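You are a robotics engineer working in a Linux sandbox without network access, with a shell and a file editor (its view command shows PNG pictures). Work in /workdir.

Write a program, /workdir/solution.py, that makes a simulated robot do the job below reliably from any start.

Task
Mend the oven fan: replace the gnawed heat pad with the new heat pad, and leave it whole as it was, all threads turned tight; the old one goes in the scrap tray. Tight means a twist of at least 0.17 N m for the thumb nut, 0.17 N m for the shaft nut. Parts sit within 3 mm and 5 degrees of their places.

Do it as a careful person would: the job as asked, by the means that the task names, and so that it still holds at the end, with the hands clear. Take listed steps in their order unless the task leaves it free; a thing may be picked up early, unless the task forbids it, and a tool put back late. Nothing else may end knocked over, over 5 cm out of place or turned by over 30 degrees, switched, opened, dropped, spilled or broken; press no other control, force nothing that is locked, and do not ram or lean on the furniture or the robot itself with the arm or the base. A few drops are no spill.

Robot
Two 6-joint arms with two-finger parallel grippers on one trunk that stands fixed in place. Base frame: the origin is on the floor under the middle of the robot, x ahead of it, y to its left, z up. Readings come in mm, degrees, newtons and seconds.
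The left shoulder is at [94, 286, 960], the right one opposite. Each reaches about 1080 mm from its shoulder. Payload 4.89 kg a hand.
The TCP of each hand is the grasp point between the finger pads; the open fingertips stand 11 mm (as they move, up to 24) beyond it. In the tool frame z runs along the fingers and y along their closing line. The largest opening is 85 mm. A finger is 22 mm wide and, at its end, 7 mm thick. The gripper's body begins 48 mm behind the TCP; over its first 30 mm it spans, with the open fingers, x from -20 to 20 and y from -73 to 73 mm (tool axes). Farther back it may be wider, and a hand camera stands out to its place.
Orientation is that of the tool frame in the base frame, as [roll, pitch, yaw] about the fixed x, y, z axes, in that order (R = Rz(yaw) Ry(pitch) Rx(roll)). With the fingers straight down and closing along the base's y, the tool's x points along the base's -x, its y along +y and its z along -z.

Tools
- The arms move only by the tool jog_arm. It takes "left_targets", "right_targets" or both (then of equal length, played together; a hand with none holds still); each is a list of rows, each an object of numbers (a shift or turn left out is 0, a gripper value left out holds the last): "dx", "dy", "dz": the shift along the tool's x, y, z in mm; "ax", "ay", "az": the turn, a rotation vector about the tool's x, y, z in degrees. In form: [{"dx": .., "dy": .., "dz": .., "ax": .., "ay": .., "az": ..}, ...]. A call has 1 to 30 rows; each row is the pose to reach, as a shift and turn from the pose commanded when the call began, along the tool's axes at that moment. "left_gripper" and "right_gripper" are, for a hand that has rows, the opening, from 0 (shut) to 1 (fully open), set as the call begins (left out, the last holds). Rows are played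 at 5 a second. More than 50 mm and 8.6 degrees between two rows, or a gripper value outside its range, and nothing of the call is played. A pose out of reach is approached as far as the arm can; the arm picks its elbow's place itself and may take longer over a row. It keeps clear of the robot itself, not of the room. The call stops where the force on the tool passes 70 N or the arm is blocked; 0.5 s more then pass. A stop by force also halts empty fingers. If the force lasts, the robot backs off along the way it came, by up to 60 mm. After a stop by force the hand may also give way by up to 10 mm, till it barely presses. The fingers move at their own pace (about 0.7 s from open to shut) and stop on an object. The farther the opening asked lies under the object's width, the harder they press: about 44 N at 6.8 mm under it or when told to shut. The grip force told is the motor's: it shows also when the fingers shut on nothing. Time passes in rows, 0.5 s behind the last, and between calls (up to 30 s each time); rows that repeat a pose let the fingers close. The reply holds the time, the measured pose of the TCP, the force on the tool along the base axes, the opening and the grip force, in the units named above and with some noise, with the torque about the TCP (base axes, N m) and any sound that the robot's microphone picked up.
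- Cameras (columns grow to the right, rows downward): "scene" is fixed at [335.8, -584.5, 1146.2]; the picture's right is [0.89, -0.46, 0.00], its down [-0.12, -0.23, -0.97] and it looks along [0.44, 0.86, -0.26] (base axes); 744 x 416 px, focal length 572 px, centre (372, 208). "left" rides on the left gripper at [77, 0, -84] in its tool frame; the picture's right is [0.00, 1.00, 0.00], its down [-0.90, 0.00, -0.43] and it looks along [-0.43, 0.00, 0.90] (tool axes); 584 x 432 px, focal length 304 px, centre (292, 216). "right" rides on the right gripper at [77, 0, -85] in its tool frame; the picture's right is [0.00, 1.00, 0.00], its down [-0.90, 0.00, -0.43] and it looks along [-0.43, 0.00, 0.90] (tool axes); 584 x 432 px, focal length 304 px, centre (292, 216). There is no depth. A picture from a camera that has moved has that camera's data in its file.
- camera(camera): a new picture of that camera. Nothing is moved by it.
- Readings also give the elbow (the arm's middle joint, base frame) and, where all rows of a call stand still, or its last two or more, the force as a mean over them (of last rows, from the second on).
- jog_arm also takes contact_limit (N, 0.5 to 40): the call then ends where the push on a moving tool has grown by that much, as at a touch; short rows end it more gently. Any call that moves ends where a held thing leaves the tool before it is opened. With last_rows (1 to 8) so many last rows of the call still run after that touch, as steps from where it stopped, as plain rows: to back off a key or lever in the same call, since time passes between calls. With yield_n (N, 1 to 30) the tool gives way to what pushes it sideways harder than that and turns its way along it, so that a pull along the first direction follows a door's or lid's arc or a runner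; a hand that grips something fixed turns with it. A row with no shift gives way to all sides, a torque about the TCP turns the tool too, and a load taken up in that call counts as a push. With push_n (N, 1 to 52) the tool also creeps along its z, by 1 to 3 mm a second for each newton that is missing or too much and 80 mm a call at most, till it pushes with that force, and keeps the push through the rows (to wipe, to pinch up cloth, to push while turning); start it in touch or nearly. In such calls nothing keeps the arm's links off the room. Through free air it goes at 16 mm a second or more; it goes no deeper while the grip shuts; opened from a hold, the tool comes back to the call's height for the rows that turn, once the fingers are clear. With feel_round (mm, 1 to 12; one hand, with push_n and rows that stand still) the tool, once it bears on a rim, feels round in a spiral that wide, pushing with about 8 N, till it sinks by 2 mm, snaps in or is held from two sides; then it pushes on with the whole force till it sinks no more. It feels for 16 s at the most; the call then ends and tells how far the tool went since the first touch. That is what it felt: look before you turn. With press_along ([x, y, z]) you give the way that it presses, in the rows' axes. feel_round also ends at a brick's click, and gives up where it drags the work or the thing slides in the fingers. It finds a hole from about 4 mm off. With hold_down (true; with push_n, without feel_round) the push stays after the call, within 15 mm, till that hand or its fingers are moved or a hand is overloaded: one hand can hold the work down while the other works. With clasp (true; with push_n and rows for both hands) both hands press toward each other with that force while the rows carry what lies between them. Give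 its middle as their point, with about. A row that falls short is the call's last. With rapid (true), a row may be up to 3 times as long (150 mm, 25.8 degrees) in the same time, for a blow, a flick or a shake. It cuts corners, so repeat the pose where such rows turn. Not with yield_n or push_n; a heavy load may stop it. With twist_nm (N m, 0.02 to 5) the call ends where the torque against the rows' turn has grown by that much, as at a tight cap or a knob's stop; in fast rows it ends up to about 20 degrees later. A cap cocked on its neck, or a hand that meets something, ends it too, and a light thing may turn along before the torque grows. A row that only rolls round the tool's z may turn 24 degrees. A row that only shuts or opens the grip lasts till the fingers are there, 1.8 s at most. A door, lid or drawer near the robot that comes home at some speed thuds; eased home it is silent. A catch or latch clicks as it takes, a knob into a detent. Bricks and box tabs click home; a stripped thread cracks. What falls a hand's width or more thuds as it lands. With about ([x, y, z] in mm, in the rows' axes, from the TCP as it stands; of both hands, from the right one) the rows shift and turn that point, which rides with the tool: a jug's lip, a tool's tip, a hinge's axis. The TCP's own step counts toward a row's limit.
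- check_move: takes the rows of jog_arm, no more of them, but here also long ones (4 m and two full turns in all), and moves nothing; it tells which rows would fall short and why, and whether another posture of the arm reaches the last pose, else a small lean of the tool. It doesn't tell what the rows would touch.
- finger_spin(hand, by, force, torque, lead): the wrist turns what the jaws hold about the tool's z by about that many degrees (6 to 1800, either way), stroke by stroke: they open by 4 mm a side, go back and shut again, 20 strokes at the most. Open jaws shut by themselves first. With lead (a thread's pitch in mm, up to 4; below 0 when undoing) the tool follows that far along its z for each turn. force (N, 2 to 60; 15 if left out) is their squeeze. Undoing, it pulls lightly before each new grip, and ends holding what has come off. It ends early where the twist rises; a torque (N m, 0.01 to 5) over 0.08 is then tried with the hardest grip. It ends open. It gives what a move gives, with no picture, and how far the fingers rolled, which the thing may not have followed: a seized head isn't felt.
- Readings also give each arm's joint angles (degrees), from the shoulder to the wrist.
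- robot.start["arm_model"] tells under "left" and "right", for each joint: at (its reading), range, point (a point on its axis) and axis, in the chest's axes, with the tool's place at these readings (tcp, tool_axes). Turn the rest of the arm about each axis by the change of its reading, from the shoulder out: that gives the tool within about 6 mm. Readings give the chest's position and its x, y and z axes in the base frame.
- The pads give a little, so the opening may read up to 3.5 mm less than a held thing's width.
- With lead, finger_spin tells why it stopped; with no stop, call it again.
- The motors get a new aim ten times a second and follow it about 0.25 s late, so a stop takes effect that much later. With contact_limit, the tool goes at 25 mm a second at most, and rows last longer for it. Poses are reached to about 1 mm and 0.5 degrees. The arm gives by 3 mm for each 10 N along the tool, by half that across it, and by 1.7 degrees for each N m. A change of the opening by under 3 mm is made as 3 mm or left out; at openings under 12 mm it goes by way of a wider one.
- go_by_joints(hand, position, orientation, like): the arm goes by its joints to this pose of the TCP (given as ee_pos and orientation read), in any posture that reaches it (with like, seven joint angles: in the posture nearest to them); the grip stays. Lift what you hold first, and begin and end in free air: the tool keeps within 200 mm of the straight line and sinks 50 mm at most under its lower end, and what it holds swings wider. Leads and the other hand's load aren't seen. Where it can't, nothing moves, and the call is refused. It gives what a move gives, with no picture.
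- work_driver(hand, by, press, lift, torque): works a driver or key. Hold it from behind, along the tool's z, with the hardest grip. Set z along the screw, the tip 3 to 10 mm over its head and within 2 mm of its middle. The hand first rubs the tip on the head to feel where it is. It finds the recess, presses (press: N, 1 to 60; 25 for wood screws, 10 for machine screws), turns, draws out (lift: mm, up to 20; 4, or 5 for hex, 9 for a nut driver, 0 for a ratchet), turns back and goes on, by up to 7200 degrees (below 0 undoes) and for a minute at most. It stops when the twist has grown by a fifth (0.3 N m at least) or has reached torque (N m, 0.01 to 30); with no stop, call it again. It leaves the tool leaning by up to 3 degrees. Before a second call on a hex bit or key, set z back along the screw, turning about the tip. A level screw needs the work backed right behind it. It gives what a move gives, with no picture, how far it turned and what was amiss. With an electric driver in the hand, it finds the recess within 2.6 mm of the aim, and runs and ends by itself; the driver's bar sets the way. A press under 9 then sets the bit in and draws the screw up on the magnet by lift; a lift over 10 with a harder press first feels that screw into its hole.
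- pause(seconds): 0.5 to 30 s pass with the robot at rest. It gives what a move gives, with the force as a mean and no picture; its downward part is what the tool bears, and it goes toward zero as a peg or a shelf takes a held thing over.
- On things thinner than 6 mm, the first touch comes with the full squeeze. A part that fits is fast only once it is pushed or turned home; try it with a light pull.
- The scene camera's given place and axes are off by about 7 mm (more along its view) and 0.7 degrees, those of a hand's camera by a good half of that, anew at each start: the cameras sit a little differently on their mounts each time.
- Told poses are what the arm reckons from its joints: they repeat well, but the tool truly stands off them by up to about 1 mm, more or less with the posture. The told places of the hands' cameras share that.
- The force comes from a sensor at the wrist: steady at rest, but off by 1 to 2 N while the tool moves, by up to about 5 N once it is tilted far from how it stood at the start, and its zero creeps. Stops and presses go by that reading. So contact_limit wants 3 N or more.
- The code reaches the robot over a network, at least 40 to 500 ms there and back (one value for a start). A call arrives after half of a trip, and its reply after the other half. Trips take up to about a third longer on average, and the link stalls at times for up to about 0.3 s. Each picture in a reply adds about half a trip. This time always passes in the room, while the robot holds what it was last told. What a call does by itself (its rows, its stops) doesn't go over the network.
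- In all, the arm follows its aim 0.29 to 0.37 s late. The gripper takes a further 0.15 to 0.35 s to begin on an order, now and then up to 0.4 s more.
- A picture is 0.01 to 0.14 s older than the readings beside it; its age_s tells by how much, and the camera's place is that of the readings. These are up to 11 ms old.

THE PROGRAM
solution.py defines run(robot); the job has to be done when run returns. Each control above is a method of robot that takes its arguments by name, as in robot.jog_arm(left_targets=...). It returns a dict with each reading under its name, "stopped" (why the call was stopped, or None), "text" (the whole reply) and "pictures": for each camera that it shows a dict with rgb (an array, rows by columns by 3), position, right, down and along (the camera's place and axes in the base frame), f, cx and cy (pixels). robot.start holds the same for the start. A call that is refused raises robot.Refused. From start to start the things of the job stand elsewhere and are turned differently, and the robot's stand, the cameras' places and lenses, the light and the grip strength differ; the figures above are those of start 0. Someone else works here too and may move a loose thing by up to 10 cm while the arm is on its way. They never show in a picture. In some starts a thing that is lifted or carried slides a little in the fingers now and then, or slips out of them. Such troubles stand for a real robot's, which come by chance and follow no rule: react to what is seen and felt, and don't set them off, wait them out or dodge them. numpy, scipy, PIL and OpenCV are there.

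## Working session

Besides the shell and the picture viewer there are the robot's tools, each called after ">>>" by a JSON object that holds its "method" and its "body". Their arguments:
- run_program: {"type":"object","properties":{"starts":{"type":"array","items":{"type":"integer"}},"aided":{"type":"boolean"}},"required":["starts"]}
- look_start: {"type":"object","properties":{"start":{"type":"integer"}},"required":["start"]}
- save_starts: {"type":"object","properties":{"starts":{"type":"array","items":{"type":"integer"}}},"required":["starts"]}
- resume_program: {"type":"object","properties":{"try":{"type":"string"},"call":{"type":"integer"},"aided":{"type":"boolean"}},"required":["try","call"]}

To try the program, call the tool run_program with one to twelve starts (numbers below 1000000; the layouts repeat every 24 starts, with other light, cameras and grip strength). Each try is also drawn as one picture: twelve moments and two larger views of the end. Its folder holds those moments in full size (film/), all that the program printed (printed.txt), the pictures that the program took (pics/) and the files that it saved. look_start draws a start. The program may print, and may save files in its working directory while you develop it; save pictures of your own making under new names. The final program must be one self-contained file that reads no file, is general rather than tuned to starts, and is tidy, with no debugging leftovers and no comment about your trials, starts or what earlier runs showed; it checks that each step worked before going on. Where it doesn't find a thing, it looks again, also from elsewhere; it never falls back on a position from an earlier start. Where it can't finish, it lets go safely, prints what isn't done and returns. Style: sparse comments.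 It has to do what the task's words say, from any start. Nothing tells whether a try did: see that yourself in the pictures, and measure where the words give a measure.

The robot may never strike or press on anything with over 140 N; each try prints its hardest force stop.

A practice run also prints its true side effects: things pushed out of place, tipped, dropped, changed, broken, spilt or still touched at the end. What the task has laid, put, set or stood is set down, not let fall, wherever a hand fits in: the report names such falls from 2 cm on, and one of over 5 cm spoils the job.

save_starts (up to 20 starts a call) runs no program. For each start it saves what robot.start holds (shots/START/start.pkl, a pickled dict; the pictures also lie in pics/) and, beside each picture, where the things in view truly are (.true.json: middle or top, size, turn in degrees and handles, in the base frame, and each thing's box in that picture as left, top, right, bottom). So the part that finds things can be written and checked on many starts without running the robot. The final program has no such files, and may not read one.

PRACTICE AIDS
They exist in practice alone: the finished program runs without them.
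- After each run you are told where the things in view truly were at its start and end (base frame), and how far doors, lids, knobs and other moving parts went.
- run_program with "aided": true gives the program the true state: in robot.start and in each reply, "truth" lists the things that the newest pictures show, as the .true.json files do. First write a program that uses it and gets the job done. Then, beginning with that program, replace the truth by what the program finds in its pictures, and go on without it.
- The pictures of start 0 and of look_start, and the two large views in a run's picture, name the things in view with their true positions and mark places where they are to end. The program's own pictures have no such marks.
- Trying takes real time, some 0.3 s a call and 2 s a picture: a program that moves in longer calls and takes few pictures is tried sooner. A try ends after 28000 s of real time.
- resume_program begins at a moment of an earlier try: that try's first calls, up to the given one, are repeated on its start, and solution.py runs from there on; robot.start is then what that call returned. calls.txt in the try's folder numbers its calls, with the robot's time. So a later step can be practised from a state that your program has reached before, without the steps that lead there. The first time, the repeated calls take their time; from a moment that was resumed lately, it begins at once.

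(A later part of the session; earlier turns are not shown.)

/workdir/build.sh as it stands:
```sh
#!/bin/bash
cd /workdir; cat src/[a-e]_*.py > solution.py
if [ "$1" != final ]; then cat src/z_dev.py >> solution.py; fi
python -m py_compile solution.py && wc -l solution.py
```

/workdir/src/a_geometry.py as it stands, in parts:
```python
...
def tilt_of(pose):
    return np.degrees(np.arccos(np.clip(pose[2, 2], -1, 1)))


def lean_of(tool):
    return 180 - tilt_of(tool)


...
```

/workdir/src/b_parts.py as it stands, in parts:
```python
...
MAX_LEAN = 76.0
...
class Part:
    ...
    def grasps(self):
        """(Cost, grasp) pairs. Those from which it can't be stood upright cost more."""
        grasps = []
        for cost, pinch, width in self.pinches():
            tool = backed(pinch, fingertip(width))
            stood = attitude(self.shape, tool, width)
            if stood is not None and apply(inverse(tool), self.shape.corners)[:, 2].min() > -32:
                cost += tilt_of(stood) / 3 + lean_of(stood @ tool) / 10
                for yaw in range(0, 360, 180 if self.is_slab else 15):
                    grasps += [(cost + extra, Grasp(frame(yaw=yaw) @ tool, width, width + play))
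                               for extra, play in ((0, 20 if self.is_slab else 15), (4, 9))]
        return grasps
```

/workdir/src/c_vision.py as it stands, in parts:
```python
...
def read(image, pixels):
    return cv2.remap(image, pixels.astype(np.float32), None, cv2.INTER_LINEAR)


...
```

```bash
cd /workdir && cat src/d_scene.py src/z_dev.py
```

```text
# What is known of the bench and the things on it

class Scene:
    def __init__(self):
        self.fan = None
        self.blades = 0.0
        self.bare = np.zeros(PLAN_SIZE[::-1], bool)
        self.top = self.bare.copy()
        self.inland = None
        self.shaft_nut = Part('shaft nut', SHAFT_NUT, 'black', 0, 24, 5, 0, 128)
        self.impeller = Part('impeller', IMPELLER, 'light', 45, 27, 6, 0, 110)
        self.thumb_nuts = [Part('thumb nut', THUMB_NUT, 'brass', 0, 24, 3, x, 86) for x in (-STUD, STUD)]
        self.plate = Part('clamp plate', PLATE, 'grey', 180, 56, 4.5, 0, 83)
        self.old_pad = Part('gnawed pad', PAD, 'brown', 180, 54, 3, 0, 70)
        self.new_pad = Part('new pad', PAD, 'white', 180, 54, 3, 0, 70, fitted=False)
        self.tray = Part('scrap tray', TRAY, 'red', 180, 118, fitted=False)
        self.parts = [self.shaft_nut, self.impeller, *self.thumb_nuts, self.plate, self.old_pad,
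                      self.new_pad, self.tray]

    @property
    def bench(self):
        return self.fan[2, 3]

    def seat(self, part):
        return self.fan @ frame(part.offset, 0, part.level, self.blades if part is self.impeller else 0)

    def set_fan(self, fan, rotor):
        self.fan, self.blades = fan, wrap(yaw_of(rotor) - yaw_of(fan))
        for part in self.parts:
            if part.fitted:
                part.pose = self.seat(part)

    def is_on_pin(self, part):
        return part.pose[2, 3] > self.bench + 50 and apart(part.pose, self.seat(part)) < 6

    def is_in_tray(self, points):
        return self.tray.pose is not None and (abs(apply(inverse(self.tray.pose), points)[..., :2]) < (90, 60)).all()

    def floor_at(self, part, pose):
        return self.bench + 4 * (part is not self.tray and self.is_in_tray(pose[:3, 3]))

    def stands_on_bench(self, part):
        return tilt_of(part.pose) < 0.1 and part.pose[2, 3] < self.bench + 2

    def obstacles(self, but=None):
        return [(BRACKET, self.fan)] + [(TRAY_WALLS if part is self.tray else part.shape, part.pose)
                                        for part in self.parts if part.pose is not None and part is not but]

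    def gap_to_things(self, balls, but=None):
        gap = 100.0
        for shape, pose in self.obstacles(but):
            local = apply(inverse(pose), balls[:, :3])
            near = (abs(local) < abs(shape.corners).max(0) + 25 + balls[:, 3:]).all(1)
            gap = (shape.distance(local[near]) - balls[near, 3]).min(initial=gap)
        return gap

    def gap(self, balls, but=None):
        """How clear the balls are. What lies beside or behind the known bench top counts as a steep bank."""
        inland = on_plan(self.inland, np.maximum(balls[:, :2], (self.fan[0, 3] - 100, -np.inf)))
        banks = 0.45 * (balls[:, 2] - self.bench) + 0.9 * np.maximum(inland, -130) - balls[:, 3] / 2
        return min(banks.min(), self.gap_to_things(balls, but))

    def taken(self, margin):
        """The cells under the things whose places are known."""
        plan = np.zeros(self.bare.shape, np.uint8)
        for shape, pose in self.obstacles():
            fill(plan, to_cells(apply(pose, shape.corners)), 1, margin / CELL)
        return plan > 0

    def chart(self, view):
        """Note where the picture shows the bench to be bare."""
        seen = np.prod([view.beside(shape.hulls, pose) for shape, pose in self.obstacles()
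                        if pose is self.fan or pose[2, 3] > self.bench + 50], axis=0)
        bare = view.plan(seen * cv2.medianBlur(view.coloured('bench'), 3), self.bench) > 0.5
        rows, columns = np.indices(bare.shape)
        column, row = to_cells(view.camera[:3, 3])
        near = np.hypot(rows - row, columns - column) * CELL < 1.5 * (view.camera[2, 3] - self.bench)
        self.bare = np.where(near & (view.plan(seen, self.bench) > 0.99), bare, self.bare | bare)
        self.top |= tidied(self.bare, 5, 5) | self.taken(10)
        top = tidied(self.top, 1, 15)
        self.inland = depth_in(top) - depth_in(~top)

    def level_guesses(self, view, part):
        guesses = [raised(guess, self.floor_at(part, guess) - self.bench) for guess in view.spot(part, self.bench)]
        covered = any(other.fitted and not other.offset and other.level >= part.level
                      for other in self.parts if other is not part)
        return guesses if covered else guesses + [raised(self.seat(part), THREAD * part.is_nut)]

    def rate(self, views, part, guess, slack):
        """How well the part fits the pictures near the guess (0 if it doesn't), and at what pose."""
        if colour_share(views, part, guess) < 0.3:
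            return 0.0, guess
        pose, support, _ = fit(views, part.shape, guess, slack)
        colour = colour_share(views, part, pose)
        outline = apply(pose, part.shape.rim + part.shape.middle)
        twins = [other for other in self.parts if other.colour == part.colour and other is not part]
        plausible = (np.median(on_plan(self.inland, outline)) > -20 and part.shape.lowest(pose) > self.bench - 3
                     and all(other.pose is None or norm(outline.mean(0) - apply(other.pose, other.shape.middle)) > 10
                             for other in twins))
        return (support + 0.3 * colour) * (plausible and support > 0.35 and colour > 0.55), pose

    def accept(self, part, found, least):
        """Take the best of the rated poses, turned as like the last one as the part's symmetry allows."""
        rating, pose = max(found, key=lambda result: result[0], default=(0, None))
        if rating > least:
            if part.pose is not None and tilt_of(pose) < 45:
                turn = yaw_of(part.pose) - yaw_of(pose)
                pose = pose @ frame(yaw=turn - (wrap(turn, part.period) if part.period else 0))
            part.pose = pose
        return rating > least

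    def locate(self, view, part):
        """Update the part's pose from one view. Returns whether it is seen."""
        view.screens = self.obstacles(part)
        guesses = [] if part.pose is None else [part.pose]
        if part.pose is None or tilt_of(part.pose) < 0.1:
            guesses += self.level_guesses(view, part)
        return self.accept(part, [self.rate([view], part, guess, part.slack) for guess in guesses], 0.5)

    def may_be_there(self, view, part):
        """Like locate, but content with a part that known things hide."""
        view.screens = self.obstacles(part)
        return len(view.match_colour(part, part.pose)) < 50 or self.locate(view, part)

    def identify(self, views, part, centre):
        """Find the part, however it lies, in views from several sides. Returns whether it is seen."""
        for view in views:
            view.screens = self.obstacles(part)
        shape, found = part.shape, []
        level = [guess for view in views[-3:] for guess in self.level_guesses(view, part)]
        guesses = [] if part is self.tray else hunt(views, part, centre, self.inland, self.bench)
        guesses += [raised(guess, 8) for guess in level[-1:] if guess[2, 3] > self.bench + 50]
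        if part.is_nut:
            attitudes = [(0, 0), (0, 180)] + list(product(range(0, 360, 45), (60, 120)))
            guesses = [frame(*apply(guess, shape.middle), *angles) @ frame(*-shape.middle)
                       for guess in guesses for angles in attitudes]
        elif shape is not PAD:
            guesses += [shape.flipped(guess) for guess in guesses]
        for guess in guesses:
            if part is self.impeller:
                guess = best_turn(views, shape, guess, 45)
            found.append(self.rate(views, part, self.right_side_up(views, part, guess), FREE))
        found = sorted((result for result in found if result[0]), key=lambda result: -result[0])
        level += [shape.settled(pose, self.floor_at(part, pose)) for _, pose in found[:6]]
        for guess in distinct(level, shape, 1.5):
            rating, pose = self.rate(views, part, guess, FLAT)
            found.append((rating + 0.05, pose))
        found = [(rating, self.right_side_up(views, part, pose)) for rating, pose in found]
        return self.accept(part, [(rating - 0.06 * (tilt_of(pose) > 120), pose) for rating, pose in found], 0.65)

    def right_side_up(self, views, part, pose):
        """Choose among the poses that share one outline."""
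        other = part.shape.flipped(pose)
        if part.shape is PAD and pose[2, 2] < 0:
            pose = other
        elif part is self.shaft_nut:
            pose = max(pose, other, key=lambda pose: hollowness(views, pose) + 0.15 * pose[2, 2])
        if part.is_nut and abs(pose[2, 2]) < 0.99:
            pose = frame(*pose[:3, 3], np.degrees(np.arctan2(pose[1, 2], pose[0, 2])), tilt_of(pose))
        return pose


# ---- development wrapper ----
import pickle, traceback, time
_LOG = open('log.txt', 'w')
_SHOTS = []
_S = dict(t=0, truth=[], n=0, depth=0)
np.set_printoptions(suppress=True, precision=2, linewidth=220)
def _log(*a):
    print(f"{_S['t']:7.1f} #{_S['n']:<4d}" + '  ' * _S['depth'], *a, file=_LOG, flush=True)
def _fmt(x):
    if isinstance(x, Part): return x.name + (f'{x.offset:+.0f}' if x.offset else '')
    if isinstance(x, np.ndarray) and x.shape == (4, 4): return f"<{x[0,3]:.1f} {x[1,3]:.1f} {x[2,3]:.1f} y{yaw_of(x):.1f} t{tilt_of(x):.1f}>"
    if isinstance(x, (float, np.floating)): return f'{x:.2f}'
    if isinstance(x, (tuple, list)): return '(' + ' '.join(_fmt(y) for y in x[:8]) + ')'
    if isinstance(x, Grasp): return f'{_fmt(x.tool)} w{x.width:.0f}/{x.opening:.0f}'
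    if isinstance(x, View): return f'view{getattr(x, "no", "")}'
    return str(x)
_NAMES = {'new pad': 'new heat pad', 'gnawed pad': 'gnawed heat pad', 'impeller': 'fan impeller'}
def _true(part):
    return ' '.join(f"T{t['centre']} y{t['yaw']} t{t.get('tilt')} z{t.get('foot_top_z')}" for t in _S['truth'] or [] if t['name'] == _NAMES.get(part.name, part.name) and 'centre' in t)
def _wrap(cls, name, pre=False, post=None):
    f = getattr(cls, name)
    def g(self, *a, **k):
        if pre: _log(name, *map(_fmt, a))
        _S['depth'] += 1
        try: r = f(self, *a, **k)
        except Exception as e:
            _S['depth'] -= 1; _log(name, 'RAISED', repr(e)); raise
        _S['depth'] -= 1
        if post: _log(name, *map(_fmt, a), '->', _fmt(r), post(self, *a))
        return r
    setattr(cls, name, g)
for _n in 'remove refit pick park scrap lay_in_tray set_down slip_over unscrew screw_down tighten search survey measure_studs withdraw release'.split():
    _wrap(Job, _n, True)
_hold = lambda s: step_between(frame(pitch=180), inverse(s.grasp.tool))
_acc = Scene.accept
def _acc2(self, part, found, least):
    r = _acc(self, part, found, least)
    rs = sorted(found, key=lambda x: -x[0]); _S['rs'] = ' '.join([f'{x[0]:.2f}' for x in rs[:1]] + [f'alt {x[0]:.2f}/t{tilt_of(x[1]):.0f}' for x in rs if x[0] > 0.3 and abs(x[1] - rs[0][1])[:3, 2:].max() > 0.9 and (abs(x[1] - rs[0][1])[:3, 3].max() > 6 or abs(x[1] - rs[0][1])[:3, 2].max() > 0.5)][:1])
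    return r
Scene.accept = _acc2
_wrap(Scene, 'locate', post=lambda s, v, p, *a: _fmt(p.pose) + ' ' + _S['rs'] + ' ' + _true(p))
_wrap(Scene, 'identify', post=lambda s, v, p, *a: _fmt(p.pose) + ' ' + _S['rs'] + ' ' + _true(p))
_wrap(Job, 'seat_error', post=lambda s, p: _true(p))
_wrap(Job, 'check_hold', post=lambda s: f"{_hold(s)} {_fmt(s.load_at(s.arm.tool))} {_true(s.held)}")
_wrap(Job, 'take', post=lambda s, p, *a: f"{_hold(s)} w{s.arm.width} {_true(p)}")
_wrap(Job, 'choose_spot', post=lambda *a: '')
_wrap(Job, 'choose_grasp', post=lambda s, p, *a: '')
_wrap(Job, 'calibrate', post=lambda s, *a: f"fan {_fmt(s.scene.fan)} blades {s.scene.blades:.2f} mount {step_between(np.eye(4), s.arm.mount)}")
_wrap(Job, 'measure_studs', post=lambda s: f"fan {_fmt(s.scene.fan)} blades {s.scene.blades:.2f}")
_wrap(Job, 'lifts_freely', post=lambda s: '')
_wrap(Job, 'tighten', post=lambda *a: '')
_route = Job.route
def _route2(self, goal, width):
    r = _route(self, goal, width)
    if self.held: _log('carry', f'{max(self.held.shape.lowest(self.load_at(p)) for p in r) - self.scene.bench:.0f} high', len(r), 'rows, swing', round(self.arm.swing(r[0])), round(self.arm.swing(r[-1])))
    return r
Job.route = _route2
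_CALLS = open('moves.txt', 'w')
class _Robot:
    def __init__(self, robot):
        self._r = robot; self.start = robot.start; self.Refused = robot.Refused
    def __getattr__(self, name):
        def call(**k):
            _S['n'] += 1
            r = getattr(self._r, name)(**k)
            _S['t'] = r.get('t', _S['t'])
            if name == 'camera': _S['truth'] = r.get('truth'); _S['pic'] = r['pictures'][k['camera']]
            elif 't' in r:
                h = 'left' if 'left_targets' in k or k.get('hand') == 'left' else 'right'
                extra = ' | '.join(l[:200] for l in r['text'].split('\n') if l and not l.startswith(('t:', 'left_', 'right_', 'chest', 'left joints', 'right joints', 'stops so far', 'hardest press')))
                rows = k.get(h + '_targets', [])
                print(f"{_S['t']:7.1f} #{_S['n']} {name} n={len(rows)}", np.array(list(rows[-1].values())) if rows else '', {a: b for a, b in k.items() if 'targets' not in a},
                      *[r[h + '_' + x] for x in ('ee_pos', 'orientation', 'ft_force', 'moment', 'width')], extra, file=_CALLS, flush=True)
                if extra and not ('contact_limit' in k and 'changed by as much' in extra and '|' not in extra): _log('   >>', extra[:150], r[h + '_ee_pos'], r[h + '_ft_force'], r[h + '_moment'], r[h + '_width'])
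            return r
        return call
_look = Arm.look
def _look2(self):
    v = _look(self); v.no = len(_SHOTS)
    pic = dict(_S['pic']); pic['rgb'] = cv2.imencode('.jpg', pic['rgb'], [cv2.IMWRITE_JPEG_QUALITY, 96, cv2.IMWRITE_JPEG_SAMPLING_FACTOR, cv2.IMWRITE_JPEG_SAMPLING_FACTOR_444])[1]
    j = _S.get('job')
    _SHOTS.append(dict(tag=f"#{_S['n']}", pic=pic, p=self.tool[:3, 3], R=self.tool[:3, :3], w=self.width, truth=_S['truth'], mount=self.mount,
                       fan=j.scene.fan, held=j.held and j.scene.parts.index(j.held), hold=j.grasp and inverse(j.grasp.tool), poses=[p.pose for p in j.scene.parts]))
    return v
Arm.look = _look2
_init = Job.__init__
def _init2(self, robot):
    _init(self, robot); _S['job'] = self
Job.__init__ = _init2
_run = run
def run(robot):
    t0 = time.process_time()
    try: _run(_Robot(robot))
    except Exception as e:
        _log('CRASH', traceback.format_exc()); print('CRASH', repr(e)[:200])
    finally:
        _log('cpu', round(time.process_time() - t0))
        pickle.dump(_SHOTS, open('shots.pkl', 'wb'))
        if _S.get('job'): cv2.imwrite('free.png', _S['job'].scene.bare.astype('uint8') * 155 + _S['job'].scene.top.astype('uint8') * 100)
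```

```bash
cd /workdir && cat src/e_job.py
```

```text
# The job

TIGHT, TIGHT_ENOUGH = 0.28, 0.22


class Job:
    def __init__(self, robot):
        self.arms = [Arm(robot, 'left'), Arm(robot, 'right')]
        self.scene = Scene()
        self.held = None        # the part in the hand,
        self.grasp = None       # and how it is held

    # Moving about

    def near_fan(self, ahead, aside, height, swing=0.0, lean=0.0):
        """A tool pose, given along and across the arm's bearing to the fan."""
        facing = frame(*self.scene.fan[:3, 3], self.arm.bearing(self.scene.fan))
        return self.arm.within_reach(facing @ pointing_down(ahead, aside, height, swing, lean))

    def clear_height(self, tool, width):
        """The height from which on the hand at this place is clear of everything."""
        balls, bench = self.arm.balls(tool, width), self.scene.bench
        if self.held:
            load = apply(self.load_at(tool), self.held.shape.samples[::3, :3])
            balls = np.vstack([balls, np.c_[load, np.zeros(len(load))]])
        for height in bench + np.arange(230, 49, -10):
            lifted = balls + (0, 0, height - tool[2, 3], 0)
            if self.scene.gap(lifted) < 11 or underside(lifted) < bench + 25:
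                break
        return height + 10

    def route(self, goal, width):
        """Poses up, across and down to the goal. A load is turned at the end that is away from the fan."""
        arm = self.arm
        stops = [arm.aim, goal]
        if self.held and abs(arm.swing(goal) - arm.swing(arm.aim)) > 30:
            near, far = sorted(stops, key=lambda pose: apart(pose, self.scene.fan))
            stops.insert(1, arm.within_reach(shifted(near, (far - near)[:3, 3])))
        corners = [arm.aim]
        for start, end in zip(stops, stops[1:]):
            poses = [start] + arm.path(start, end, 10)
            heights = np.array([max(self.clear_height(pose, width), pose[2, 3]) for pose in poses])
            corners += [arm.within_reach(raised(poses[i], heights[i] - poses[i][2, 3])) for i in ridge(heights)]
        if self.held:
            corners.insert(1, corners[1])
        return [pose for start, end in zip(corners, corners[1:] + [goal])
                for pose in arm.path(start, end, 28 if self.held else 40)]

    def travel(self, goal, width=None):
        arm = self.arm
        arrived = arm.follow(self.route(goal, max(arm.width, width or 0)), width)
        self.check_grip()
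        if not arrived:
            reason = arm.stopped
            arm.rise(30)
            raise Unfinished(f'the arm was stopped on its way ({reason})')

    def strain(self, tool, grasp, but=None):
        """How ill the hand fits in at this pose, and on its way there."""
        arm, scene = self.arm, self.scene
        swing = arm.swing(tool)
        if abs(swing) > MAX_SWING or arm.stretch(tool) > MAX_STRETCH:
            return np.inf
        shut, wide = (arm.balls(tool, width) for width in (grasp.width, grasp.opening))
        swept = np.vstack([wide - np.r_[by * tool[:3, 2], 0] for by in (0, 20, 45, 75)])
        gap = min(scene.gap(swept, but), scene.gap_to_things(shut, but) + 3)
        sunk = scene.bench + 1.2 - min(underside(shut), underside(wide))
        turn = abs(swing - arm.swing(arm.aim)) if self.held else 0
        return 8 * max(0, sunk) + 3 * max(0, 6 - gap) + max(0, 25 - gap) / 4 + abs(swing) / 60 + turn / 40

    # Seeing

    def look(self):
        view = self.arm.look()
        if self.held:
            view.cover(self.held.shape, self.load_at(view.tool))
        self.scene.chart(view)
        return view

    def look_from(self, tools):
        views = []
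        for tool in tools:
            self.travel(tool, None if self.held else FULL_OPENING)
            views.append(self.look())
        return views

    def ring(self, centre, height, swings):
        """Views of a place from several sides."""
        facing = frame(*centre[:2, 3], self.scene.bench, self.arm.bearing(centre))
        tools = [facing @ frame(yaw=swing) @ pointing_down(-60, 0, height) for swing in swings]
        return self.look_from(self.arm.within_reach(raised(tool, max(0, self.clear_height(tool, 85) - tool[2, 3])))
                              for tool in tools)

    def search(self, part):
        """Look for the part where it was last, then round the fan, and make sure of it from close by."""
        scene = self.scene
        places = [self.near_fan(ahead, aside, 0) for ahead, aside in ((0, 0), (-50, -190), (-50, 190), (-50, -330))]
        for place in places if part.pose is None else [part.pose] + places:
            if on_plan(scene.inland, place[None, :3, 3]) > 0:
                views = self.ring(place, 230, (-120, 0, 120))
                if scene.identify(views, part, place):
                    views = self.ring(part.pose, max(130, part.pose[2, 3] - scene.bench + 100), (135, 45, -45, -135))
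                    if scene.identify(views, part, part.pose):
                        return
        raise Unfinished(f'the {part.name} is not to be seen')

    def find_fan(self):
        for lean, yaw, rise in ((22, 0, 0), (22, 30, 0), (22, -30, 0), (8, 0, 40), (32, 15, 40), (32, -15, 40)):
            for arm in self.arms:
                arm.move(pointing_down(*raised(arm.home, rise)[:3, 3], yaw, lean), FULL_OPENING, 40)
                rotor, support = spot_rotor(arm.look())
                if support > 0.6 and self.confirm_fan(rotor):
                    return
        raise Unfinished('the fan is not to be seen')

    def confirm_fan(self, rotor):
        scene = self.scene
        self.arm, idle = sorted(self.arms, key=lambda arm: arm.stretch(pointing_down(*rotor[:3, 3])))
        idle.move(pointing_down(450, idle.side * 340, idle.home[2, 3]), step=40)
        scene.fan = raised(rotor, -scene.impeller.level)
        self.arm.move(self.near_fan(-100, 0, 270, 0, 10), FULL_OPENING, 40)
        view = self.arm.look()
        rotor, support = spot_rotor(view)
        if support > 0.55:
            scene.fan = raised(rotor, -scene.impeller.level)
            self.calibrate([view], rotor)
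        return support > 0.55

    def calibrate(self, views, rotor):
        """Find the fan's place and the camera's true mount together, from views all round the impeller."""
        arm, scene = self.arm, self.scene
        for place in ((-30, 0, 200, 0, 25), (-50, 30, 205, -60), (-20, 0, 210, -115), (-30, 0, 200, -70, 20),
                      (-5, 0, 200, 0), (-30, 0, 200, 70, 20), (-20, 0, 210, 115), (-110, 0, 280, 60)):
            if not arm.move(self.near_fan(*place), step=40):
                raise Unfinished(f'the arm was stopped over the fan ({arm.stopped})')
            views.append(arm.look())
        for reach in (14, 3):
            rotor, support, arm.mount = fit(views, ROTOR, rotor, LEVEL, reach, calibrate=True)
        if support < 0.5:
            raise Unfinished('the fan could not be measured')
        for view in views:
            view.cover(ROTOR, rotor)
        clamp = raised(rotor, scene.plate.level - scene.impeller.level)
        clamp = fit(views, CLAMP, best_turn(views, CLAMP, clamp, 180), (0, 0, 0, 0, 0, 10))[0]
        fan = raised(clamp, -scene.plate.level)
        scene.set_fan(min(fan, fan @ frame(yaw=180), key=lambda pose: pose[0, 1]), rotor)
        for view in views:
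            view.set_mount(arm.mount)
            scene.chart(view)

    def measure_studs(self):
        """With the impeller off, the line of the thumb nuts and the side of the coil show."""
        scene = self.scene
        views = self.look_from(self.near_fan(0, 0, 185, swing) for swing in (-80, 0, 80))
        clamp, support, _ = fit(views, CLAMP, scene.seat(scene.plate), FLAT)
        if support < 0.4 or apart(clamp, scene.fan) > 4:
            raise Unfinished('the thumb nuts could not be measured')

        def bench_at_coil(fan):
            points = apply(fan, 0.8 * COIL.rim + COIL.middle + (0, 9, 0))[None]
            return sum(read(view.coloured('bench'), view.project(points)).sum() for view in views)

        fan = frame(*(scene.fan + clamp)[:2, 3] / 2, scene.bench, yaw_of(clamp))
        scene.set_fan(min(fan, fan @ frame(yaw=180), key=bench_at_coil), scene.seat(scene.impeller))

    def seat_error(self, part):
        """How far off its seat the part is seen to be, as (aside, up, turned)."""
        views, seat = [self.look()], self.scene.seat(part)
        if part.is_nut:
            start = best_of(views, part.shape, [raised(seat, by) for by in range(-2, 15)])
            pose, support, _ = fit(views, part.shape, start, (0, 0.5, 5, 0, 0, 0), 3)
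        else:
            pose, support, _ = fit(views, part.shape, seat, (5, 5, 5, 5, 5, 5))
        if support < 0.35 or colour_share(views, part, pose) < 0.5:
            return np.inf, np.inf, np.inf
        error = step_between(seat, pose)
        return norm(error[:2]), abs(error[2]), norm(error[3:])

    def is_seated(self, part):
        return np.less(self.seat_error(part), (2.8, 2.4, 3.5)).all()

    # Holding

    def load_at(self, tool):
        return tool @ inverse(self.grasp.tool)

    def tool_for(self, pose, headroom=30):
        return self.arm.within_reach(pose @ self.grasp.tool, headroom)

    def holds_squarely(self):
        return lean_of(self.grasp.tool) < (12 if self.held.is_nut else 18)

    def take(self, part, pose, width):
        self.held, self.grasp = part, Grasp(inverse(pose) @ self.arm.tool, width, width + (8 if part.is_nut else 14))
        part.pose, part.fitted = None, False

    def release(self):
        part, self.held = self.held, None
        pose = self.load_at(self.arm.tool)
        part.pose = frame(*pose[:3, 3], yaw_of(pose))
        self.arm.grip(self.grasp.opening)

    def check_grip(self):
        part = self.held
        if part and (self.arm.width < self.grasp.width - 6 or 'left the tool' in self.arm.stopped):
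            self.release()
            raise Slipped(f'the {part.name} slipped out of the fingers')

    def check_hold(self):
        """See whether the part has slid in the fingers, and where it is now."""
        self.check_grip()
        view, shape = self.arm.look(), self.held.shape
        believed = self.load_at(view.tool)
        if self.held.is_nut:
            slid, slack, least = [raised(believed, -z) for z in range(-4, 11)], (0, 0, 3, 0, 0, 0), 3.5
        else:
            pivot = view.tool @ frame(z=fingertip(view.width) - 8)
            slid = [pivot @ frame(x, 0, z, pitch=pitch) @ inverse(pivot) @ believed
                    for x, z, pitch in product((0, -3, 3, -6, 6), (0, -3, 3, 6), (0, -5, 5, -10, 10))]
            slack, least = (8, 8, 8, 8, 8, 8), 1.5
        fits = [fit([view], shape, start, slack, 4)[:2] for start in (believed, best_of([view], shape, slid, 2.5))]
        pose, support = max(fits, key=lambda result: result[1])
        points = shape.edges(apply(inverse(pose), view.camera[:3, 3]))[0]
        moved = norm(view.project(apply(pose, points)) - view.project(apply(believed, points)), axis=1).mean()
        if support > 0.3 and moved > least:
            self.grasp.tool = inverse(pose) @ view.tool
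        return moved > least

    # Picking up

    def choose_grasp(self, part, bound_for, failed):
        arm = self.arm

        def trouble(grasp):
            wanted = part.pose @ grasp.tool
            tool = arm.within_reach(wanted, 20)
            if bound_for is not None and lean_of(grasp.tool) < 20:
                if abs(arm.swing(bound_for @ grasp.tool)) > MAX_SWING - 10:
                    return np.inf
            again = sum(20 * np.exp(-norm(step_between(tool, other) / (15, 15, 15, 20, 20, 20))) for other in failed)
            return self.strain(tool, grasp, part) + norm(step_between(wanted, tool)[3:]) + again

        leans = [lean_of(part.pose @ grasp.tool) for _, grasp in part.grasps]
        grasp = cheapest([(cost + lean / 6, grasp) for (cost, grasp), lean in zip(part.grasps, leans)
                          if lean < MAX_LEAN], trouble, 130)
        if grasp is None:
            raise Unfinished(f'the {part.name} lies where the hand does not fit')
        return Grasp(inverse(part.pose) @ arm.within_reach(part.pose @ grasp.tool, 20), grasp.width, grasp.opening)

    def approach(self, part, grasp):
        """Bring the open fingers round the part, looking on the way. Returns whether all was as expected."""
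        for distance, tolerance in ((75, 25), (24, 5), (0, 3)):
            expected = part.pose
            goal = self.arm.within_reach(backed(expected @ grasp.tool, distance))
            if distance == 75:
                self.travel(goal, grasp.opening)
            elif self.arm.feel_to(goal, 4, 12 * (distance == 0), -goal[:3, 2]) > 2.5:
                return False
            if not self.scene.may_be_there(self.look(), part):
                return False
            if abs(step_between(expected, part.pose)).max() > tolerance:
                return False
        return True

    def grab(self, part, grasp):
        """Shut the fingers and draw the part out. Returns whether it came along."""
        arm, start = self.arm, self.arm.aim
        arm.grip(grasp.width - 12)
        if abs(arm.width - grasp.width) > 4:
            return False
        on_pin = self.scene.is_on_pin(part)
        pose = fit([arm.look()], part.shape, part.pose, part.slack, 8)[0]
        self.take(part, pose, grasp.width)
        if on_pin:
            free = arm.rise(max(5, self.scene.bench + part.guide + 3 - pose[2, 3]), 5, contact_limit=15)
        else:
            free = arm.back_off(20, 5, contact_limit=15)
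        self.check_grip()
        if not free:
            arm.feel_to(start, 15, 3)
            self.release()
        return free

    def pick(self, part, bound_for):
        arm, failed = self.arm, []
        for _ in range(8):
            pose, grasp = part.pose, self.choose_grasp(part, bound_for, failed)
            if self.approach(part, grasp) and self.grab(part, grasp):
                return
            arm.grip(grasp.opening)
            arm.back_off(max(0, 75 + (arm.aim - pose @ grasp.tool)[:3, 3] @ arm.aim[:3, 2]))
            if not self.scene.locate(self.look(), part) or abs(step_between(pose, part.pose)).max() < 3:
                failed.append(pose @ grasp.tool)
                self.search(part)
        raise Unfinished(f'the {part.name} could not be picked up')

    def fetch(self, part, bound_for=None):
        if part.is_nut and self.scene.is_on_pin(part) and tilt_of(part.pose) < 15:
            self.unscrew(part)
        else:
            self.pick(part, bound_for)

    # Setting down

    def choose_spot(self, part):
        """A bare place for the held part, near its seat and away from the bench's edges."""
        arm, scene, grasp = self.arm, self.scene, self.grasp
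        stood = attitude(part.shape, grasp.tool, grasp.width)
        stood = np.eye(4) if stood is None else stood
        room = depth_in(tidied(scene.bare, 5, 3) & ~scene.taken(8))
        grid = np.mgrid[-390:391:15, -390:391:15].reshape(2, -1).T
        places = at_height(grid + scene.seat(part)[:2, 3], scene.bench)
        costs = norm(grid, axis=1) + (3 if part.is_nut else 1) * np.maximum(0, 120 - on_plan(scene.inland, places))
        options = []
        for yaw in yaw_of(self.load_at(arm.tool)) + np.arange(0, 360, 30):
            spare = np.min([on_plan(room, places + frame(yaw=yaw)[:3, 0] * x) - radius for x, radius in part.room], 0)
            total = costs / 12 + np.maximum(0, 15 - spare) / 3 + 2 * np.maximum(0, -spare)
            options += [(total[i], (places[i], yaw)) for i in np.flatnonzero(spare > -10)]

        def trouble(spot):
            tool = frame(*spot[0], spot[1]) @ stood @ grasp.tool
            return np.inf if arm.stretch(raised(tool, 70)) > MAX_STRETCH else self.strain(tool, grasp)

        spot = cheapest(options, trouble, 100)
        if spot is None:
            raise Unfinished(f'there is no room to put the {part.name} down')
        return frame(*spot[0], spot[1]) @ stood

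    def set_down(self, pose):
        """Returns whether the held part came to rest at the pose's height; if so it is let go and looked at."""
        arm, part = self.arm, self.held
        self.travel(self.tool_for(raised(pose, 38), 0))
        self.check_hold()
        tool = self.tool_for(pose)
        tool = raised(tool, part.shape.lowest(pose) - part.shape.lowest(self.load_at(tool)))
        arm.move(raised(tool, 22), step=15)
        short = arm.feel_to(raised(tool, -6), 4, 14) - 6
        self.check_grip()
        if short > 7:
            arm.rise(30)
            return False
        self.release()
        part.pose[2, 3] = pose[2, 3]
        arm.back_off(60)
        if tilt_of(pose) > 8 or not self.scene.locate(self.look(), part):
            self.search(part)
        return True

    def park(self, part):
        for _ in range(4):
            if self.set_down(self.choose_spot(part)):
                return
            self.ring(self.arm.tool, 230, (-60, 60))
        raise Unfinished(f'the {part.name} could not be put down')

    def lay_in_tray(self, part):
        tray = self.scene.tray

        def trouble(place):
            tool = self.tool_for(tray.pose @ place)
            return self.strain(tool, self.grasp) + tilt_of(self.load_at(tool))

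        places = [(np.hypot(x, y) / 10, frame(x, y, 4, yaw)) for x, y, yaw in product((0, -8, 8), (0, -8, 8), (0, 180))]
        for _ in range(4):
            expected, place = tray.pose, cheapest(places, trouble, np.inf)
            if place is None:
                break
            self.travel(self.tool_for(raised(expected @ place, 90), 0))
            if not self.scene.locate(self.look(), tray):
                self.search(tray)
            elif abs(step_between(expected, tray.pose)).max() < 8 and self.set_down(tray.pose @ place):
                return
        raise Unfinished(f'the {part.name} could not be laid in the tray')

    def slip_over(self, part):
        """Lower the held part over its pins and let it go there. Returns whether it went down."""
        arm, grasp = self.arm, self.grasp
        rest = raised(self.scene.seat(part), THREAD * part.is_nut)
        turns = range(0, 360, 15) if part.is_nut else (0, 180) if part is self.scene.new_pad else (0,)
        rest = cheapest([(0, rest @ frame(yaw=yaw)) for yaw in turns],
                        lambda pose: self.strain(raised(pose, 10) @ grasp.tool, grasp), np.inf)
        if rest is None:
            return False
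        over = raised(rest, self.scene.bench + part.guide + 11 - rest[2, 3])
        for attempt in range(3):
            self.travel(over @ grasp.tool)
            if self.check_hold():
                arm.move(over @ grasp.tool)
            tool = rest @ grasp.tool
            short = arm.feel_to(raised(tool, -4), 5, 18 if part.is_nut else 12) - 4
            self.check_grip()
            if short > 3 and (part.is_nut or attempt):
                arm.jog([np.zeros(6)] * 2, push_n=8, feel_round=4 + attempt, press_along=list(-UP @ arm.aim[:3, :3]))
                self.check_grip()
            if arm.tool[2, 3] < tool[2, 3] + 3:
                self.release()
                return True
            arm.rise((over @ grasp.tool - arm.tool)[2, 3], 8)
        return False

    # Threads

    def stroke_ends(self, nut):
        """The swings between which a nut is turned; at both, open fingers clear the plate's flanges."""
        swings = np.arange(-164, 165, 2)
        if nut.offset:
            across = self.arm.bearing(self.scene.seat(nut)) + swings - yaw_of(self.scene.fan)
            swings = swings[abs(wrap(across, 180)) > 50]
        return [swings[abs(swings - end).argmin()] for end in (-150, 150)]

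    def turning_pose(self, nut, rise, swing):
        seat = self.scene.seat(nut)
        tool = pointing_down(*seat[:3, 3], self.arm.bearing(seat) + swing)
        return raised(tool, rise + nut.grip + fingertip(nut.width))

    def grip_nut(self, nut):
        self.arm.grip(nut.width - 12)
        if abs(self.arm.width - nut.width) > 4:
            self.arm.grip(nut.width + 15)
            raise Slipped(f'the {nut.name} is not between the fingers')

    def loosen_grip(self, nut):
        self.arm.grip(nut.width + 8)

    def lifts_freely(self):
        start, force = self.arm.tool[2, 3], self.arm.force[2]
        self.arm.jog([(0, 0, -3, 0, 0, 0)] * 3)
        if self.arm.tool[2, 3] - start > 1.5 and force - self.arm.force[2] < 2.5:
            return True
        self.arm.jog([(0, 0, 3, 0, 0, 0)])
        return False

    def unscrew(self, nut):
        arm, seat, (start, end) = self.arm, self.scene.seat(nut), self.stroke_ends(nut)
        advance, rise = PITCH * (end - start) / 360, np.clip((nut.pose - seat)[2, 3], 0, THREAD)
        self.travel(self.turning_pose(nut, rise + 26, start), nut.width + 10)
        if arm.feel_to(self.turning_pose(nut, rise, start), 5, 8) > 2.5:
            raise Unfinished(f'the fingers do not get round the {nut.name}')
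        for _ in range(round(2 * THREAD / advance)):
            self.grip_nut(nut)
            arm.roll(end - start, min(advance, THREAD - rise))
            rise = min(rise + advance, THREAD)
            if rise > THREAD - 1.5 and self.lifts_freely():
                pose = frame(*seat[:2, 3], arm.tool[2, 3] - nut.grip - fingertip(nut.width), yaw_of(arm.tool))
                self.take(nut, fit([arm.look()], nut.shape, pose, (0.05, 0.5, 5, 0, 0, 0))[0], nut.width)
                return
            self.loosen_grip(nut)
            arm.hop_to(self.turning_pose(nut, rise, start))
        raise Unfinished(f'the {nut.name} does not come off')

    def tighten(self, nut):
        """Turn on in small steps while reading the twist. Returns whether it became tight."""
        arm, idle = self.arm, self.arm.moment
        self.grip_nut(nut)
        total = most = 0.0
        while total < 130 and most < TIGHT:
            angle = np.clip((TIGHT - arm.moment + idle) / 0.03, 3, 8)
            arm.jog([(0, 0, 0, 0, 0, angle)] * 3)
            total, most = total + angle, max(most, arm.moment - idle)
        self.loosen_grip(nut)
        return most >= TIGHT_ENOUGH

    def screw_down(self, nut):
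        """Turn the nut, which lies on its thread, till it is tight."""
        arm, (end, start) = self.arm, self.stroke_ends(nut)
        advance, rise, resisted = PITCH * (start - end) / 360, THREAD, False
        arm.move(self.turning_pose(nut, rise, arm.swing(arm.aim)), step=5)
        for _ in range(round(2.5 * THREAD / advance)):
            arm.hop_to(self.turning_pose(nut, rise, start))
            if not resisted:
                self.grip_nut(nut)
                arm.jog([(0, 0, 1, 0, 0, 0)])
                arm.roll(end - start, -min(advance, rise), 23 if rise > 1.5 else 11, twist_nm=0.1)
                resisted, rise = arm.stopped, max(rise - advance, 0)
                self.loosen_grip(nut)
            elif self.tighten(nut):
                return
            else:
                resisted = False
        raise Unfinished(f'the {nut.name} does not get tight')

    # Steps

    def survey(self):
        self.find_fan()
        views = self.look_from(self.near_fan(*place) for place in ((-110, 140, 260), (-110, 0, 260), (-130, -180, 260)))
        for part in (self.scene.tray, self.scene.new_pad):
            if not self.scene.identify(views, part, self.scene.fan):
                self.search(part)

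    def remove(self, part):
        for _ in range(8):
            try:
                self.fetch(part)
                self.park(part)
            except Slipped:
                self.search(part)
            if self.scene.stands_on_bench(part):
                return
        raise Unfinished(f'the {part.name} could not be taken off')

    def scrap(self, part):
        for _ in range(8):
            try:
                self.fetch(part)
                if not self.holds_squarely():
                    self.park(part)
                    continue
                self.lay_in_tray(part)
                if tilt_of(part.pose) < 5 and self.scene.is_in_tray(apply(part.pose, part.shape.corners)):
                    return
            except Slipped:
                self.search(part)
        raise Unfinished(f'the {part.name} could not be scrapped')

    def refit(self, part):
        seat = self.scene.seat(part)
        for _ in range(8):
            try:
                self.fetch(part, None if part.is_nut or part is self.scene.new_pad else seat)
                if not (self.holds_squarely() and self.slip_over(part)):
                    self.park(part)
                    continue
                if part.is_nut:
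                    self.screw_down(part)
                self.arm.back_off(35 if part.is_nut else 45, 15)
                if self.is_seated(part):
                    part.pose, part.fitted = seat, True
                    return
            except Slipped:
                pass
            self.search(part)
        raise Unfinished(f'the {part.name} could not be fitted')

    def steps(self):
        scene = self.scene
        stack = [scene.plate, *scene.thumb_nuts, scene.impeller, scene.shaft_nut]
        steps = [('find the fan, the new pad and the tray', self.survey)]
        for part in stack[::-1]:
            steps.append((f'take off the {part.name}', partial(self.remove, part)))
            if part is scene.impeller:
                steps.append(('measure the studs', self.measure_studs))
        steps.append(('put the gnawed pad in the tray', partial(self.scrap, scene.old_pad)))
        return steps + [(f'fit the {part.name}', partial(self.refit, part)) for part in [scene.new_pad] + stack]

    def withdraw(self):
        if self.held:
            self.park(self.held)
        if self.scene.inland is not None:
            self.arm.grip(self.arm.width + 8)
            self.arm.back_off(40)
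            self.travel(self.near_fan(-200, 0, 280), FULL_OPENING)


def run(robot):
    job = Job(robot)
    steps = job.steps()
    try:
        while steps:
            steps[0][1]()
            steps.pop(0)
    except (Unfinished, Slipped, robot.Refused) as reason:
        print(f'Stopped: {reason}. Not done: {"; ".join(name for name, _ in steps)}.')
    try:
        job.withdraw()
    except (Unfinished, Slipped, robot.Refused) as reason:
        print(f'The hand could not be cleared: {reason}.')
    if not steps:
        print('The heat pad is replaced and the fan is whole again.')
```

```bash
cd /workdir && cat t12.py && cat exp2.py && cat ev.py && cat dv.py && ls runs | tail -30
```

```text
# offline dry run of the planners
from t9 import *
exec(open('src/e_job.py').read())
class R:
    start=pickle.load(open(glob.glob('/workdir/shots/*/start.pkl')[0],'rb'))
def f(x): return f"<{x[0,3]:.1f} {x[1,3]:.1f} {x[2,3]:.1f} y{yaw_of(x):.0f} t{tilt_of(x):.0f}>"
job=Job(R); arm=job.arm
print(arm.swing(arm.tool),R.start['left_joint angles'],job.arms[1].swing(job.arms[1].tool),R.start['right_joint angles'],len(hand_balls(40)))
for run,idx in (('020_start12',43),('020_start12',52),('020_start18',13),('020_start18',34),('020_start19',28),('020_start19',43),('020_start19',64),('020_start15',13),('020_start16',13),('020_start12',13),('020_start12',22)):
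    sh=load(run+'/')
    for name,off,i,at in cases(run):
        if i!=idx: continue
        sc=job.scene=scene_at(sh,i,5); job.held=None
        part=[p for p in sc.parts if p.name==name and (off is None or p.offset==float(off))][0]
        sc.identify([mkview(sh[i+k]) for k in (0,2,4)],part,at)
        t0=time.time(); n=len(part.grasps); t1=time.time(); g=job.choose_grasp(part,None,[]); t2=time.time(); tool=part.pose@g.tool
        print(run,i,name,f(part.pose),n,'grasp',f(g.tool),g.width,g.opening,'tool',f(tool),f'strain {job.strain(tool,g,part):.1f} swing {arm.swing(tool):.0f}',f'{t1-t0:.1f} {t2-t1:.1f}s')
        arm.aim=arm.tool=tool; job.take(part,part.pose,g.width); arm.aim=arm.tool=backed(tool,20)
        t0=time.time(); spot=job.choose_spot(part); t1=time.time(); r=job.route(job.tool_for(raised(spot,38),0),g.width)
        print('     spot',f(spot),'tool',f(spot@g.tool),f'strain {job.strain(spot@g.tool,job.grasp):.1f} swing {arm.swing(spot@g.tool):.0f}',len(r),round(max(p[2,3] for p in r)),f'{t1-t0:.1f} {time.time()-t1:.1f}s')

import random
def _drop_travel(self, goal, width=None):
    arm = self.arm; rng = _S['rng']
    poses = self.route(goal, arm.width)
    ok = [i for i, p in enumerate(poses) if apart(p, poses[0]) > 1]
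    k = max(0, rng.choice(ok) - 2) if ok else 0
    if k: arm.follow(poses[:k])
    arm.follow(poses[k:k + 3], arm.width + 12)
    _log('DROP', _fmt(self.held), k, len(poses), _fmt(arm.tool))
    part, self.held = self.held, None
    part.pose = None; part.fitted = False
    at = arm.tool
    arm.move(arm.within_reach(raised(arm.aim, self.bench + 220 - arm.aim[2, 3])), FULL_OPENING)
    v = list(self.ring(at, (-120, -60, 0, 60, 120)))
    _log('REST', _fmt(part), 'views', v[0].no, 'at', *np.round(at[:3, 3]), _true(part))
    _S['truth'] = _SHOTS[-3]['truth']; _log('    ', _true(part))
def _run(robot):
    job = Job(robot); job.survey(); _S['rng'] = random.Random(int(job.arm.home[0, 3] * 1000))
    def drop(part, how, goal):
        try:
            how(part)
            _drop_travel(job, raised(job.tool_for(goal(part)), 38))
        except (Unfinished, Slipped) as e:
            _log('FAILED', _fmt(part), repr(e)); part.pose = None; part.fitted = False; job.held = None
    drop(job.shaft_nut, job.unscrew, job.choose_spot)
    drop(job.impeller, job.pick, job.choose_spot)
    for nut in job.thumb_nuts: drop(nut, job.unscrew, job.choose_spot)
    drop(job.plate, job.pick, job.choose_spot)
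    drop(job.old_pad, job.pick, lambda p: min((job.tray.pose @ frame(yaw=y) for y in (0, 180)), key=lambda q: abs(job.arm.swing(job.tool_for(q)) - job.arm.swing(job.arm.aim))))
    drop(job.new_pad, job.pick, lambda p: min((raised(job.seat(p), 43) @ frame(yaw=y) for y in (0, 180)), key=lambda q: abs(job.arm.swing(job.tool_for(q)))))
import re,sys,glob
import numpy as np
# events in logs: slides, moves, slips, stops, tighten peaks
for d in sorted(sum([glob.glob(f'runs/{p}*') for p in sys.argv[1:]],[]),key=lambda s:(s.split('_')[0],int(s.split('start')[-1]))):
    out=[];last=None;prev={}
    for l in open(d+'/log.txt'):
        n=l.split()[1]
        m=re.search(r'take (.+?) <.*?None \[(.*?)\]',l)
        if m: name=m[1]; last=np.array(m[2].split(),float)
        m=re.search(r'check_hold -> (\w+) \[(.*?)\]',l)
        if m and last is not None:
            h=np.array(m[2].split(),float); dd=h-last; last=h
            if np.abs(dd[:3]).max()>1.8 or np.abs(dd[3:5]).max()>2.5: out.append(f'{n} slide {name} {np.round(dd,1)} '+' '.join(re.findall(r' t\d+',l)))
        m=re.search(r'locate view\d+ (.+?) -> (\w+) <(\S+) (\S+)',l)
        if m:
            p=np.array([m[3],m[4]],float)
            if m[2]=='False': out.append(f'{n} unseen {m[1]}')
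            elif m[1] in prev and np.hypot(*(p-prev[m[1]]))>5: out.append(f'{n} moved {m[1]} {np.hypot(*(p-prev[m[1]])):.0f}')
            if m[2]=='True': prev[m[1]]=p
        m=re.search(r'take (.+?) <',l)
        if m: prev.pop(m[1],None)
        if 'RAISED' in l and ('remove' in l or 'refit' in l or 'Slipped' in l) or ('>>' in l and 'torque grew' not in l): out.append(n+' '+' '.join(l.split()[2:])[:110])
        if 'seat_error' in l and ('None' in l or max(abs(float(x)) for x in re.search(r'-> \((.*?)\)',l)[1].split())>1.8): out.append(n+' '+' '.join(l.split()[2:9]))
    pk=[];cur=None
    for l in open(d+'/moves.txt'):
        m=re.search(r'n=3 \[ ?0\. +0\. +0\. +0\. +0\. +[0-9.]+ *\] \{\} .*?\] .*?\] .*?\] \[\S+ \S+ (\S+)\]',l)
        if m: cur=(cur or [])+[float(m[1])]
        elif cur: pk.append(f'{max(cur):.2f}/{len(cur)}'); cur=None
    print(d[5:],'peaks',*pk); 
    for o in out[:14]: print('    ',o)
import pickle,glob,sys,time
import numpy as np,cv2
np.set_printoptions(suppress=True,precision=2,linewidth=220)
import os
exec(''.join(open(f).read() for f in sorted(glob.glob('/workdir/src/[a-e]_*.py'))))
M0=twist(np.array([-2.81,-2.5,-1.88,-.04,-.15,-.05]))
def load(run):
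    sh=pickle.load(open(glob.glob(f'/workdir/runs/{run}{"" if run.endswith("/") else "*/"}shots.pkl')[0],'rb'))
    for s in sh:
        if s['pic']['rgb'].ndim<3: s['pic']['rgb']=cv2.imdecode(s['pic']['rgb'],1)
    return sh
def mkview(s,mount=None):
    mount=s.get('mount',np.eye(4)) if mount is None else mount
    T=np.eye(4); T[:3,:3]=s['R']; T[:3,3]=s['p']
    return View(s['pic'],T,s['w'],mount)
def draw(view,items=(),k=2,crop=None,mask=True,text=''):
    im=cv2.resize(view.image[:,:,::-1],None,fx=k,fy=k,interpolation=cv2.INTER_CUBIC)
    im=np.ascontiguousarray(np.clip((np.clip(im,0,255)/255)**0.7*255,0,255).astype('uint8'))
    if mask:
        cs,_=cv2.findContours(cv2.resize((view.clear<0.5).astype('uint8'),None,fx=k,fy=k,interpolation=cv2.INTER_NEAREST),cv2.RETR_LIST,cv2.CHAIN_APPROX_NONE); cv2.drawContours(im,cs,-1,(255,128,0),1)
    allp=[]
    for shape,pose in items:
        pts,_=shape.edges(apply(inverse(pose),view.camera[:3,3]))
        uv=(view.project(apply(pose,pts))+0.5)*k-0.5; allp.append(uv)
        for u in uv: cv2.circle(im,tuple(int(round(np.clip(x,-9999,9999)*16)) for x in u),14,(0,0,255),-1,cv2.LINE_AA,4)
    if crop:
        c=(np.vstack(allp).min(0)+np.vstack(allp).max(0))/2 if allp else np.array(im.shape[1::-1])/2
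        im=cv2.getRectSubPix(im,crop,tuple(map(float,np.round(c)+0.5*(1-np.array(crop)%2))))
    cv2.putText(im,text,(5,16),0,0.5,(0,255,255),1)
    return im
def sheet(ims,cols,name='/workdir/m.png'):
    ims=list(ims)
    while len(ims)%cols: ims.append(ims[0]*0)
    cv2.imwrite(name,np.vstack([np.hstack(ims[i:i+cols]) for i in range(0,len(ims),cols)]))
016_start43
016_start44
016_start45
016_start46
016_start47
017_start0
018_start0
018_start1
018_start2
018_start4
019_start1
019_start2
019_start3
019_start4
019_start5
019_start6
019_start7
019_start9
020_start10
020_start11
020_start12
020_start13
020_start14
020_start15
020_start16
020_start17
020_start18
020_start19
020_start3
020_start8
```

```bash
cd /workdir && python - <<'E'
import re
p='src/b_parts.py'; s=open(p).read()
s=s.replace("cost += tilt_of(stood) / 3 + lean_of(stood @ tool) / 10","cost += 0.6 * tilt_of(stood) + lean_of(stood @ tool) / 10")
open(p,'w').write(s)
p='src/e_job.py'; s=open(p).read()
s=s.replace("if lean < MAX_LEAN], trouble, 130)","if lean < MAX_LEAN], trouble, 160)")
open(p,'w').write(s)
E
./build.sh && python t12.py 2>&1 | cut -c1-200
```

```text
1667 solution.py
19.793326642380315 [19.8, 10.7, 0.0, 82.4, 93.1, 90.0, 19.7] 8.074742147619988 [-8.1, 13.0, 0.0, 86.6, 99.6, 90.0, -8.0] 425
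020_start12 43 clamp plate <720.4 268.0 756.0 y85 t180> 608 grasp <24.7 -0.0 -8.2 y180 t15> 56 76 tool <718.0 243.4 764.2 y-95 t165> strain 1.4 swing -86 0.1 0.2s
     spot <778.7 131.4 814.0 y175 t90> tool <770.7 132.2 838.8 y-5 t105> strain 2.3 swing 3 27 877 0.1 0.2s
020_start12 52 gnawed pad <913.3 120.3 762.1 y78 t19> 1232 grasp <0.0 -0.0 23.3 y-0 t180> 54 74 tool <915.4 127.4 784.2 y78 t161> strain 6.9 swing 83 0.3 0.0s
     spot <883.7 551.4 740.2 y18 t0> tool <883.7 551.4 763.5 y18 t180> strain 2.1 swing -1 35 930 0.1 0.2s
020_start18 13 shaft nut <937.0 351.3 751.4 y-135 t87> 4416 grasp <-21.9 -5.9 10.0 y15 t90> 24 39 tool <926.5 349.0 773.7 y-134 t165> strain 5.3 swing -142 0.1 3.3s
     spot <778.1 336.6 749.0 y-101 t43> tool <778.1 346.4 771.7 y-90 t133> strain 2.6 swing -116 15 871 0.2 0.2s
020_start18 34 thumb nut <842.2 387.2 740.7 y-12 t0> 4320 grasp <0.0 0.0 27.2 y-45 t180> 24 39 tool <842.2 387.2 767.8 y-57 t180> strain 2.5 swing -65 0.1 0.1s
     spot <927.9 418.6 740.7 y-12 t0> tool <927.9 418.6 767.8 y-57 t180> strain 1.1 swing -66 7 806 0.1 0.1s
020_start19 28 thumb nut <810.5 350.9 753.6 y26 t180> 4320 grasp <5.7 1.5 -13.9 y15 t15> 24 39 tool <804.8 349.8 767.5 y11 t165> strain 0.1 swing 7 0.1 2.3s
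     spot <813.2 413.1 753.4 y102 t94> tool <810.6 426.2 760.2 y101 t109> strain 1.8 swing 47 32 800 0.2 0.3s
020_start19 43 clamp plate <919.4 345.5 831.7 y92 t8> 608 grasp <-0.0 0.0 24.3 y0 t180> 56 76 tool <919.4 348.8 855.9 y92 t172> strain 4.0 swing 86 0.1 0.0s
     spot <828.3 630.1 740.1 y62 t0> tool <828.3 630.1 764.4 y62 t180> strain 1.8 swing 38 22 920 0.1 0.2s
020_start19 64 new pad <860.9 268.7 769.8 y-78 t26> 1232 grasp <40.0 0.0 26.7 y-0 t165> 54 74 tool <870.5 221.9 776.2 y-78 t169> strain 4.2 swing -70 0.2 0.3s
     spot <783.3 150.1 740.1 y-78 t0> tool <791.4 110.9 766.8 y-78 t165> strain 1.2 swing -69 9 840 0.0 0.1s
020_start15 13 shaft nut <863.0 222.5 847.6 y0 t5> 4416 grasp <-0.0 0.0 29.2 y60 t180> 24 39 tool <865.6 221.7 876.6 y60 t175> strain 15.6 swing 65 0.1 1.1s
     spot <728.9 351.7 739.6 y-90 t0> tool <728.9 351.7 768.7 y-30 t180> strain 4.1 swing -36 26 930 1.0 0.3s
020_start16 13 shaft nut <872.9 276.0 757.8 y-12 t180> 4416 grasp <-5.1 -2.9 -11.9 y-150 t15> 24 39 tool <877.2 272.1 769.7 y138 t165> strain 7.0 swing 143 0.1 5.1s
     spot <728.0 451.5 754.0 y-69 t94> tool <724.4 462.3 760.7 y108 t109> strain 3.2 swing 47 33 930 0.4 0.3s
020_start12 13 shaft nut <942.0 404.6 740.2 y-1 t0> 4416 grasp <0.0 0.0 29.2 y-105 t180> 24 39 tool <942.0 404.6 769.3 y-106 t180> strain 4.8 swing -113 0.1 0.2s
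     spot <778.7 401.4 739.7 y59 t0> tool <778.7 401.4 768.8 y-46 t180> strain 3.4 swing -55 21 850 1.1 0.3s
020_start12 22 impeller <783.6 415.3 740.2 y-130 t0> 960 grasp <0.0 0.0 30.0 y135 t180> 27 42 tool <783.6 415.3 770.1 y5 t180> strain 0.8 swing -5 0.0 0.0s
     spot <763.7 161.4 740.2 y-160 t0> tool <763.7 161.4 770.1 y-25 t180> strain 0.5 swing -15 17 880 0.0 0.2s
```

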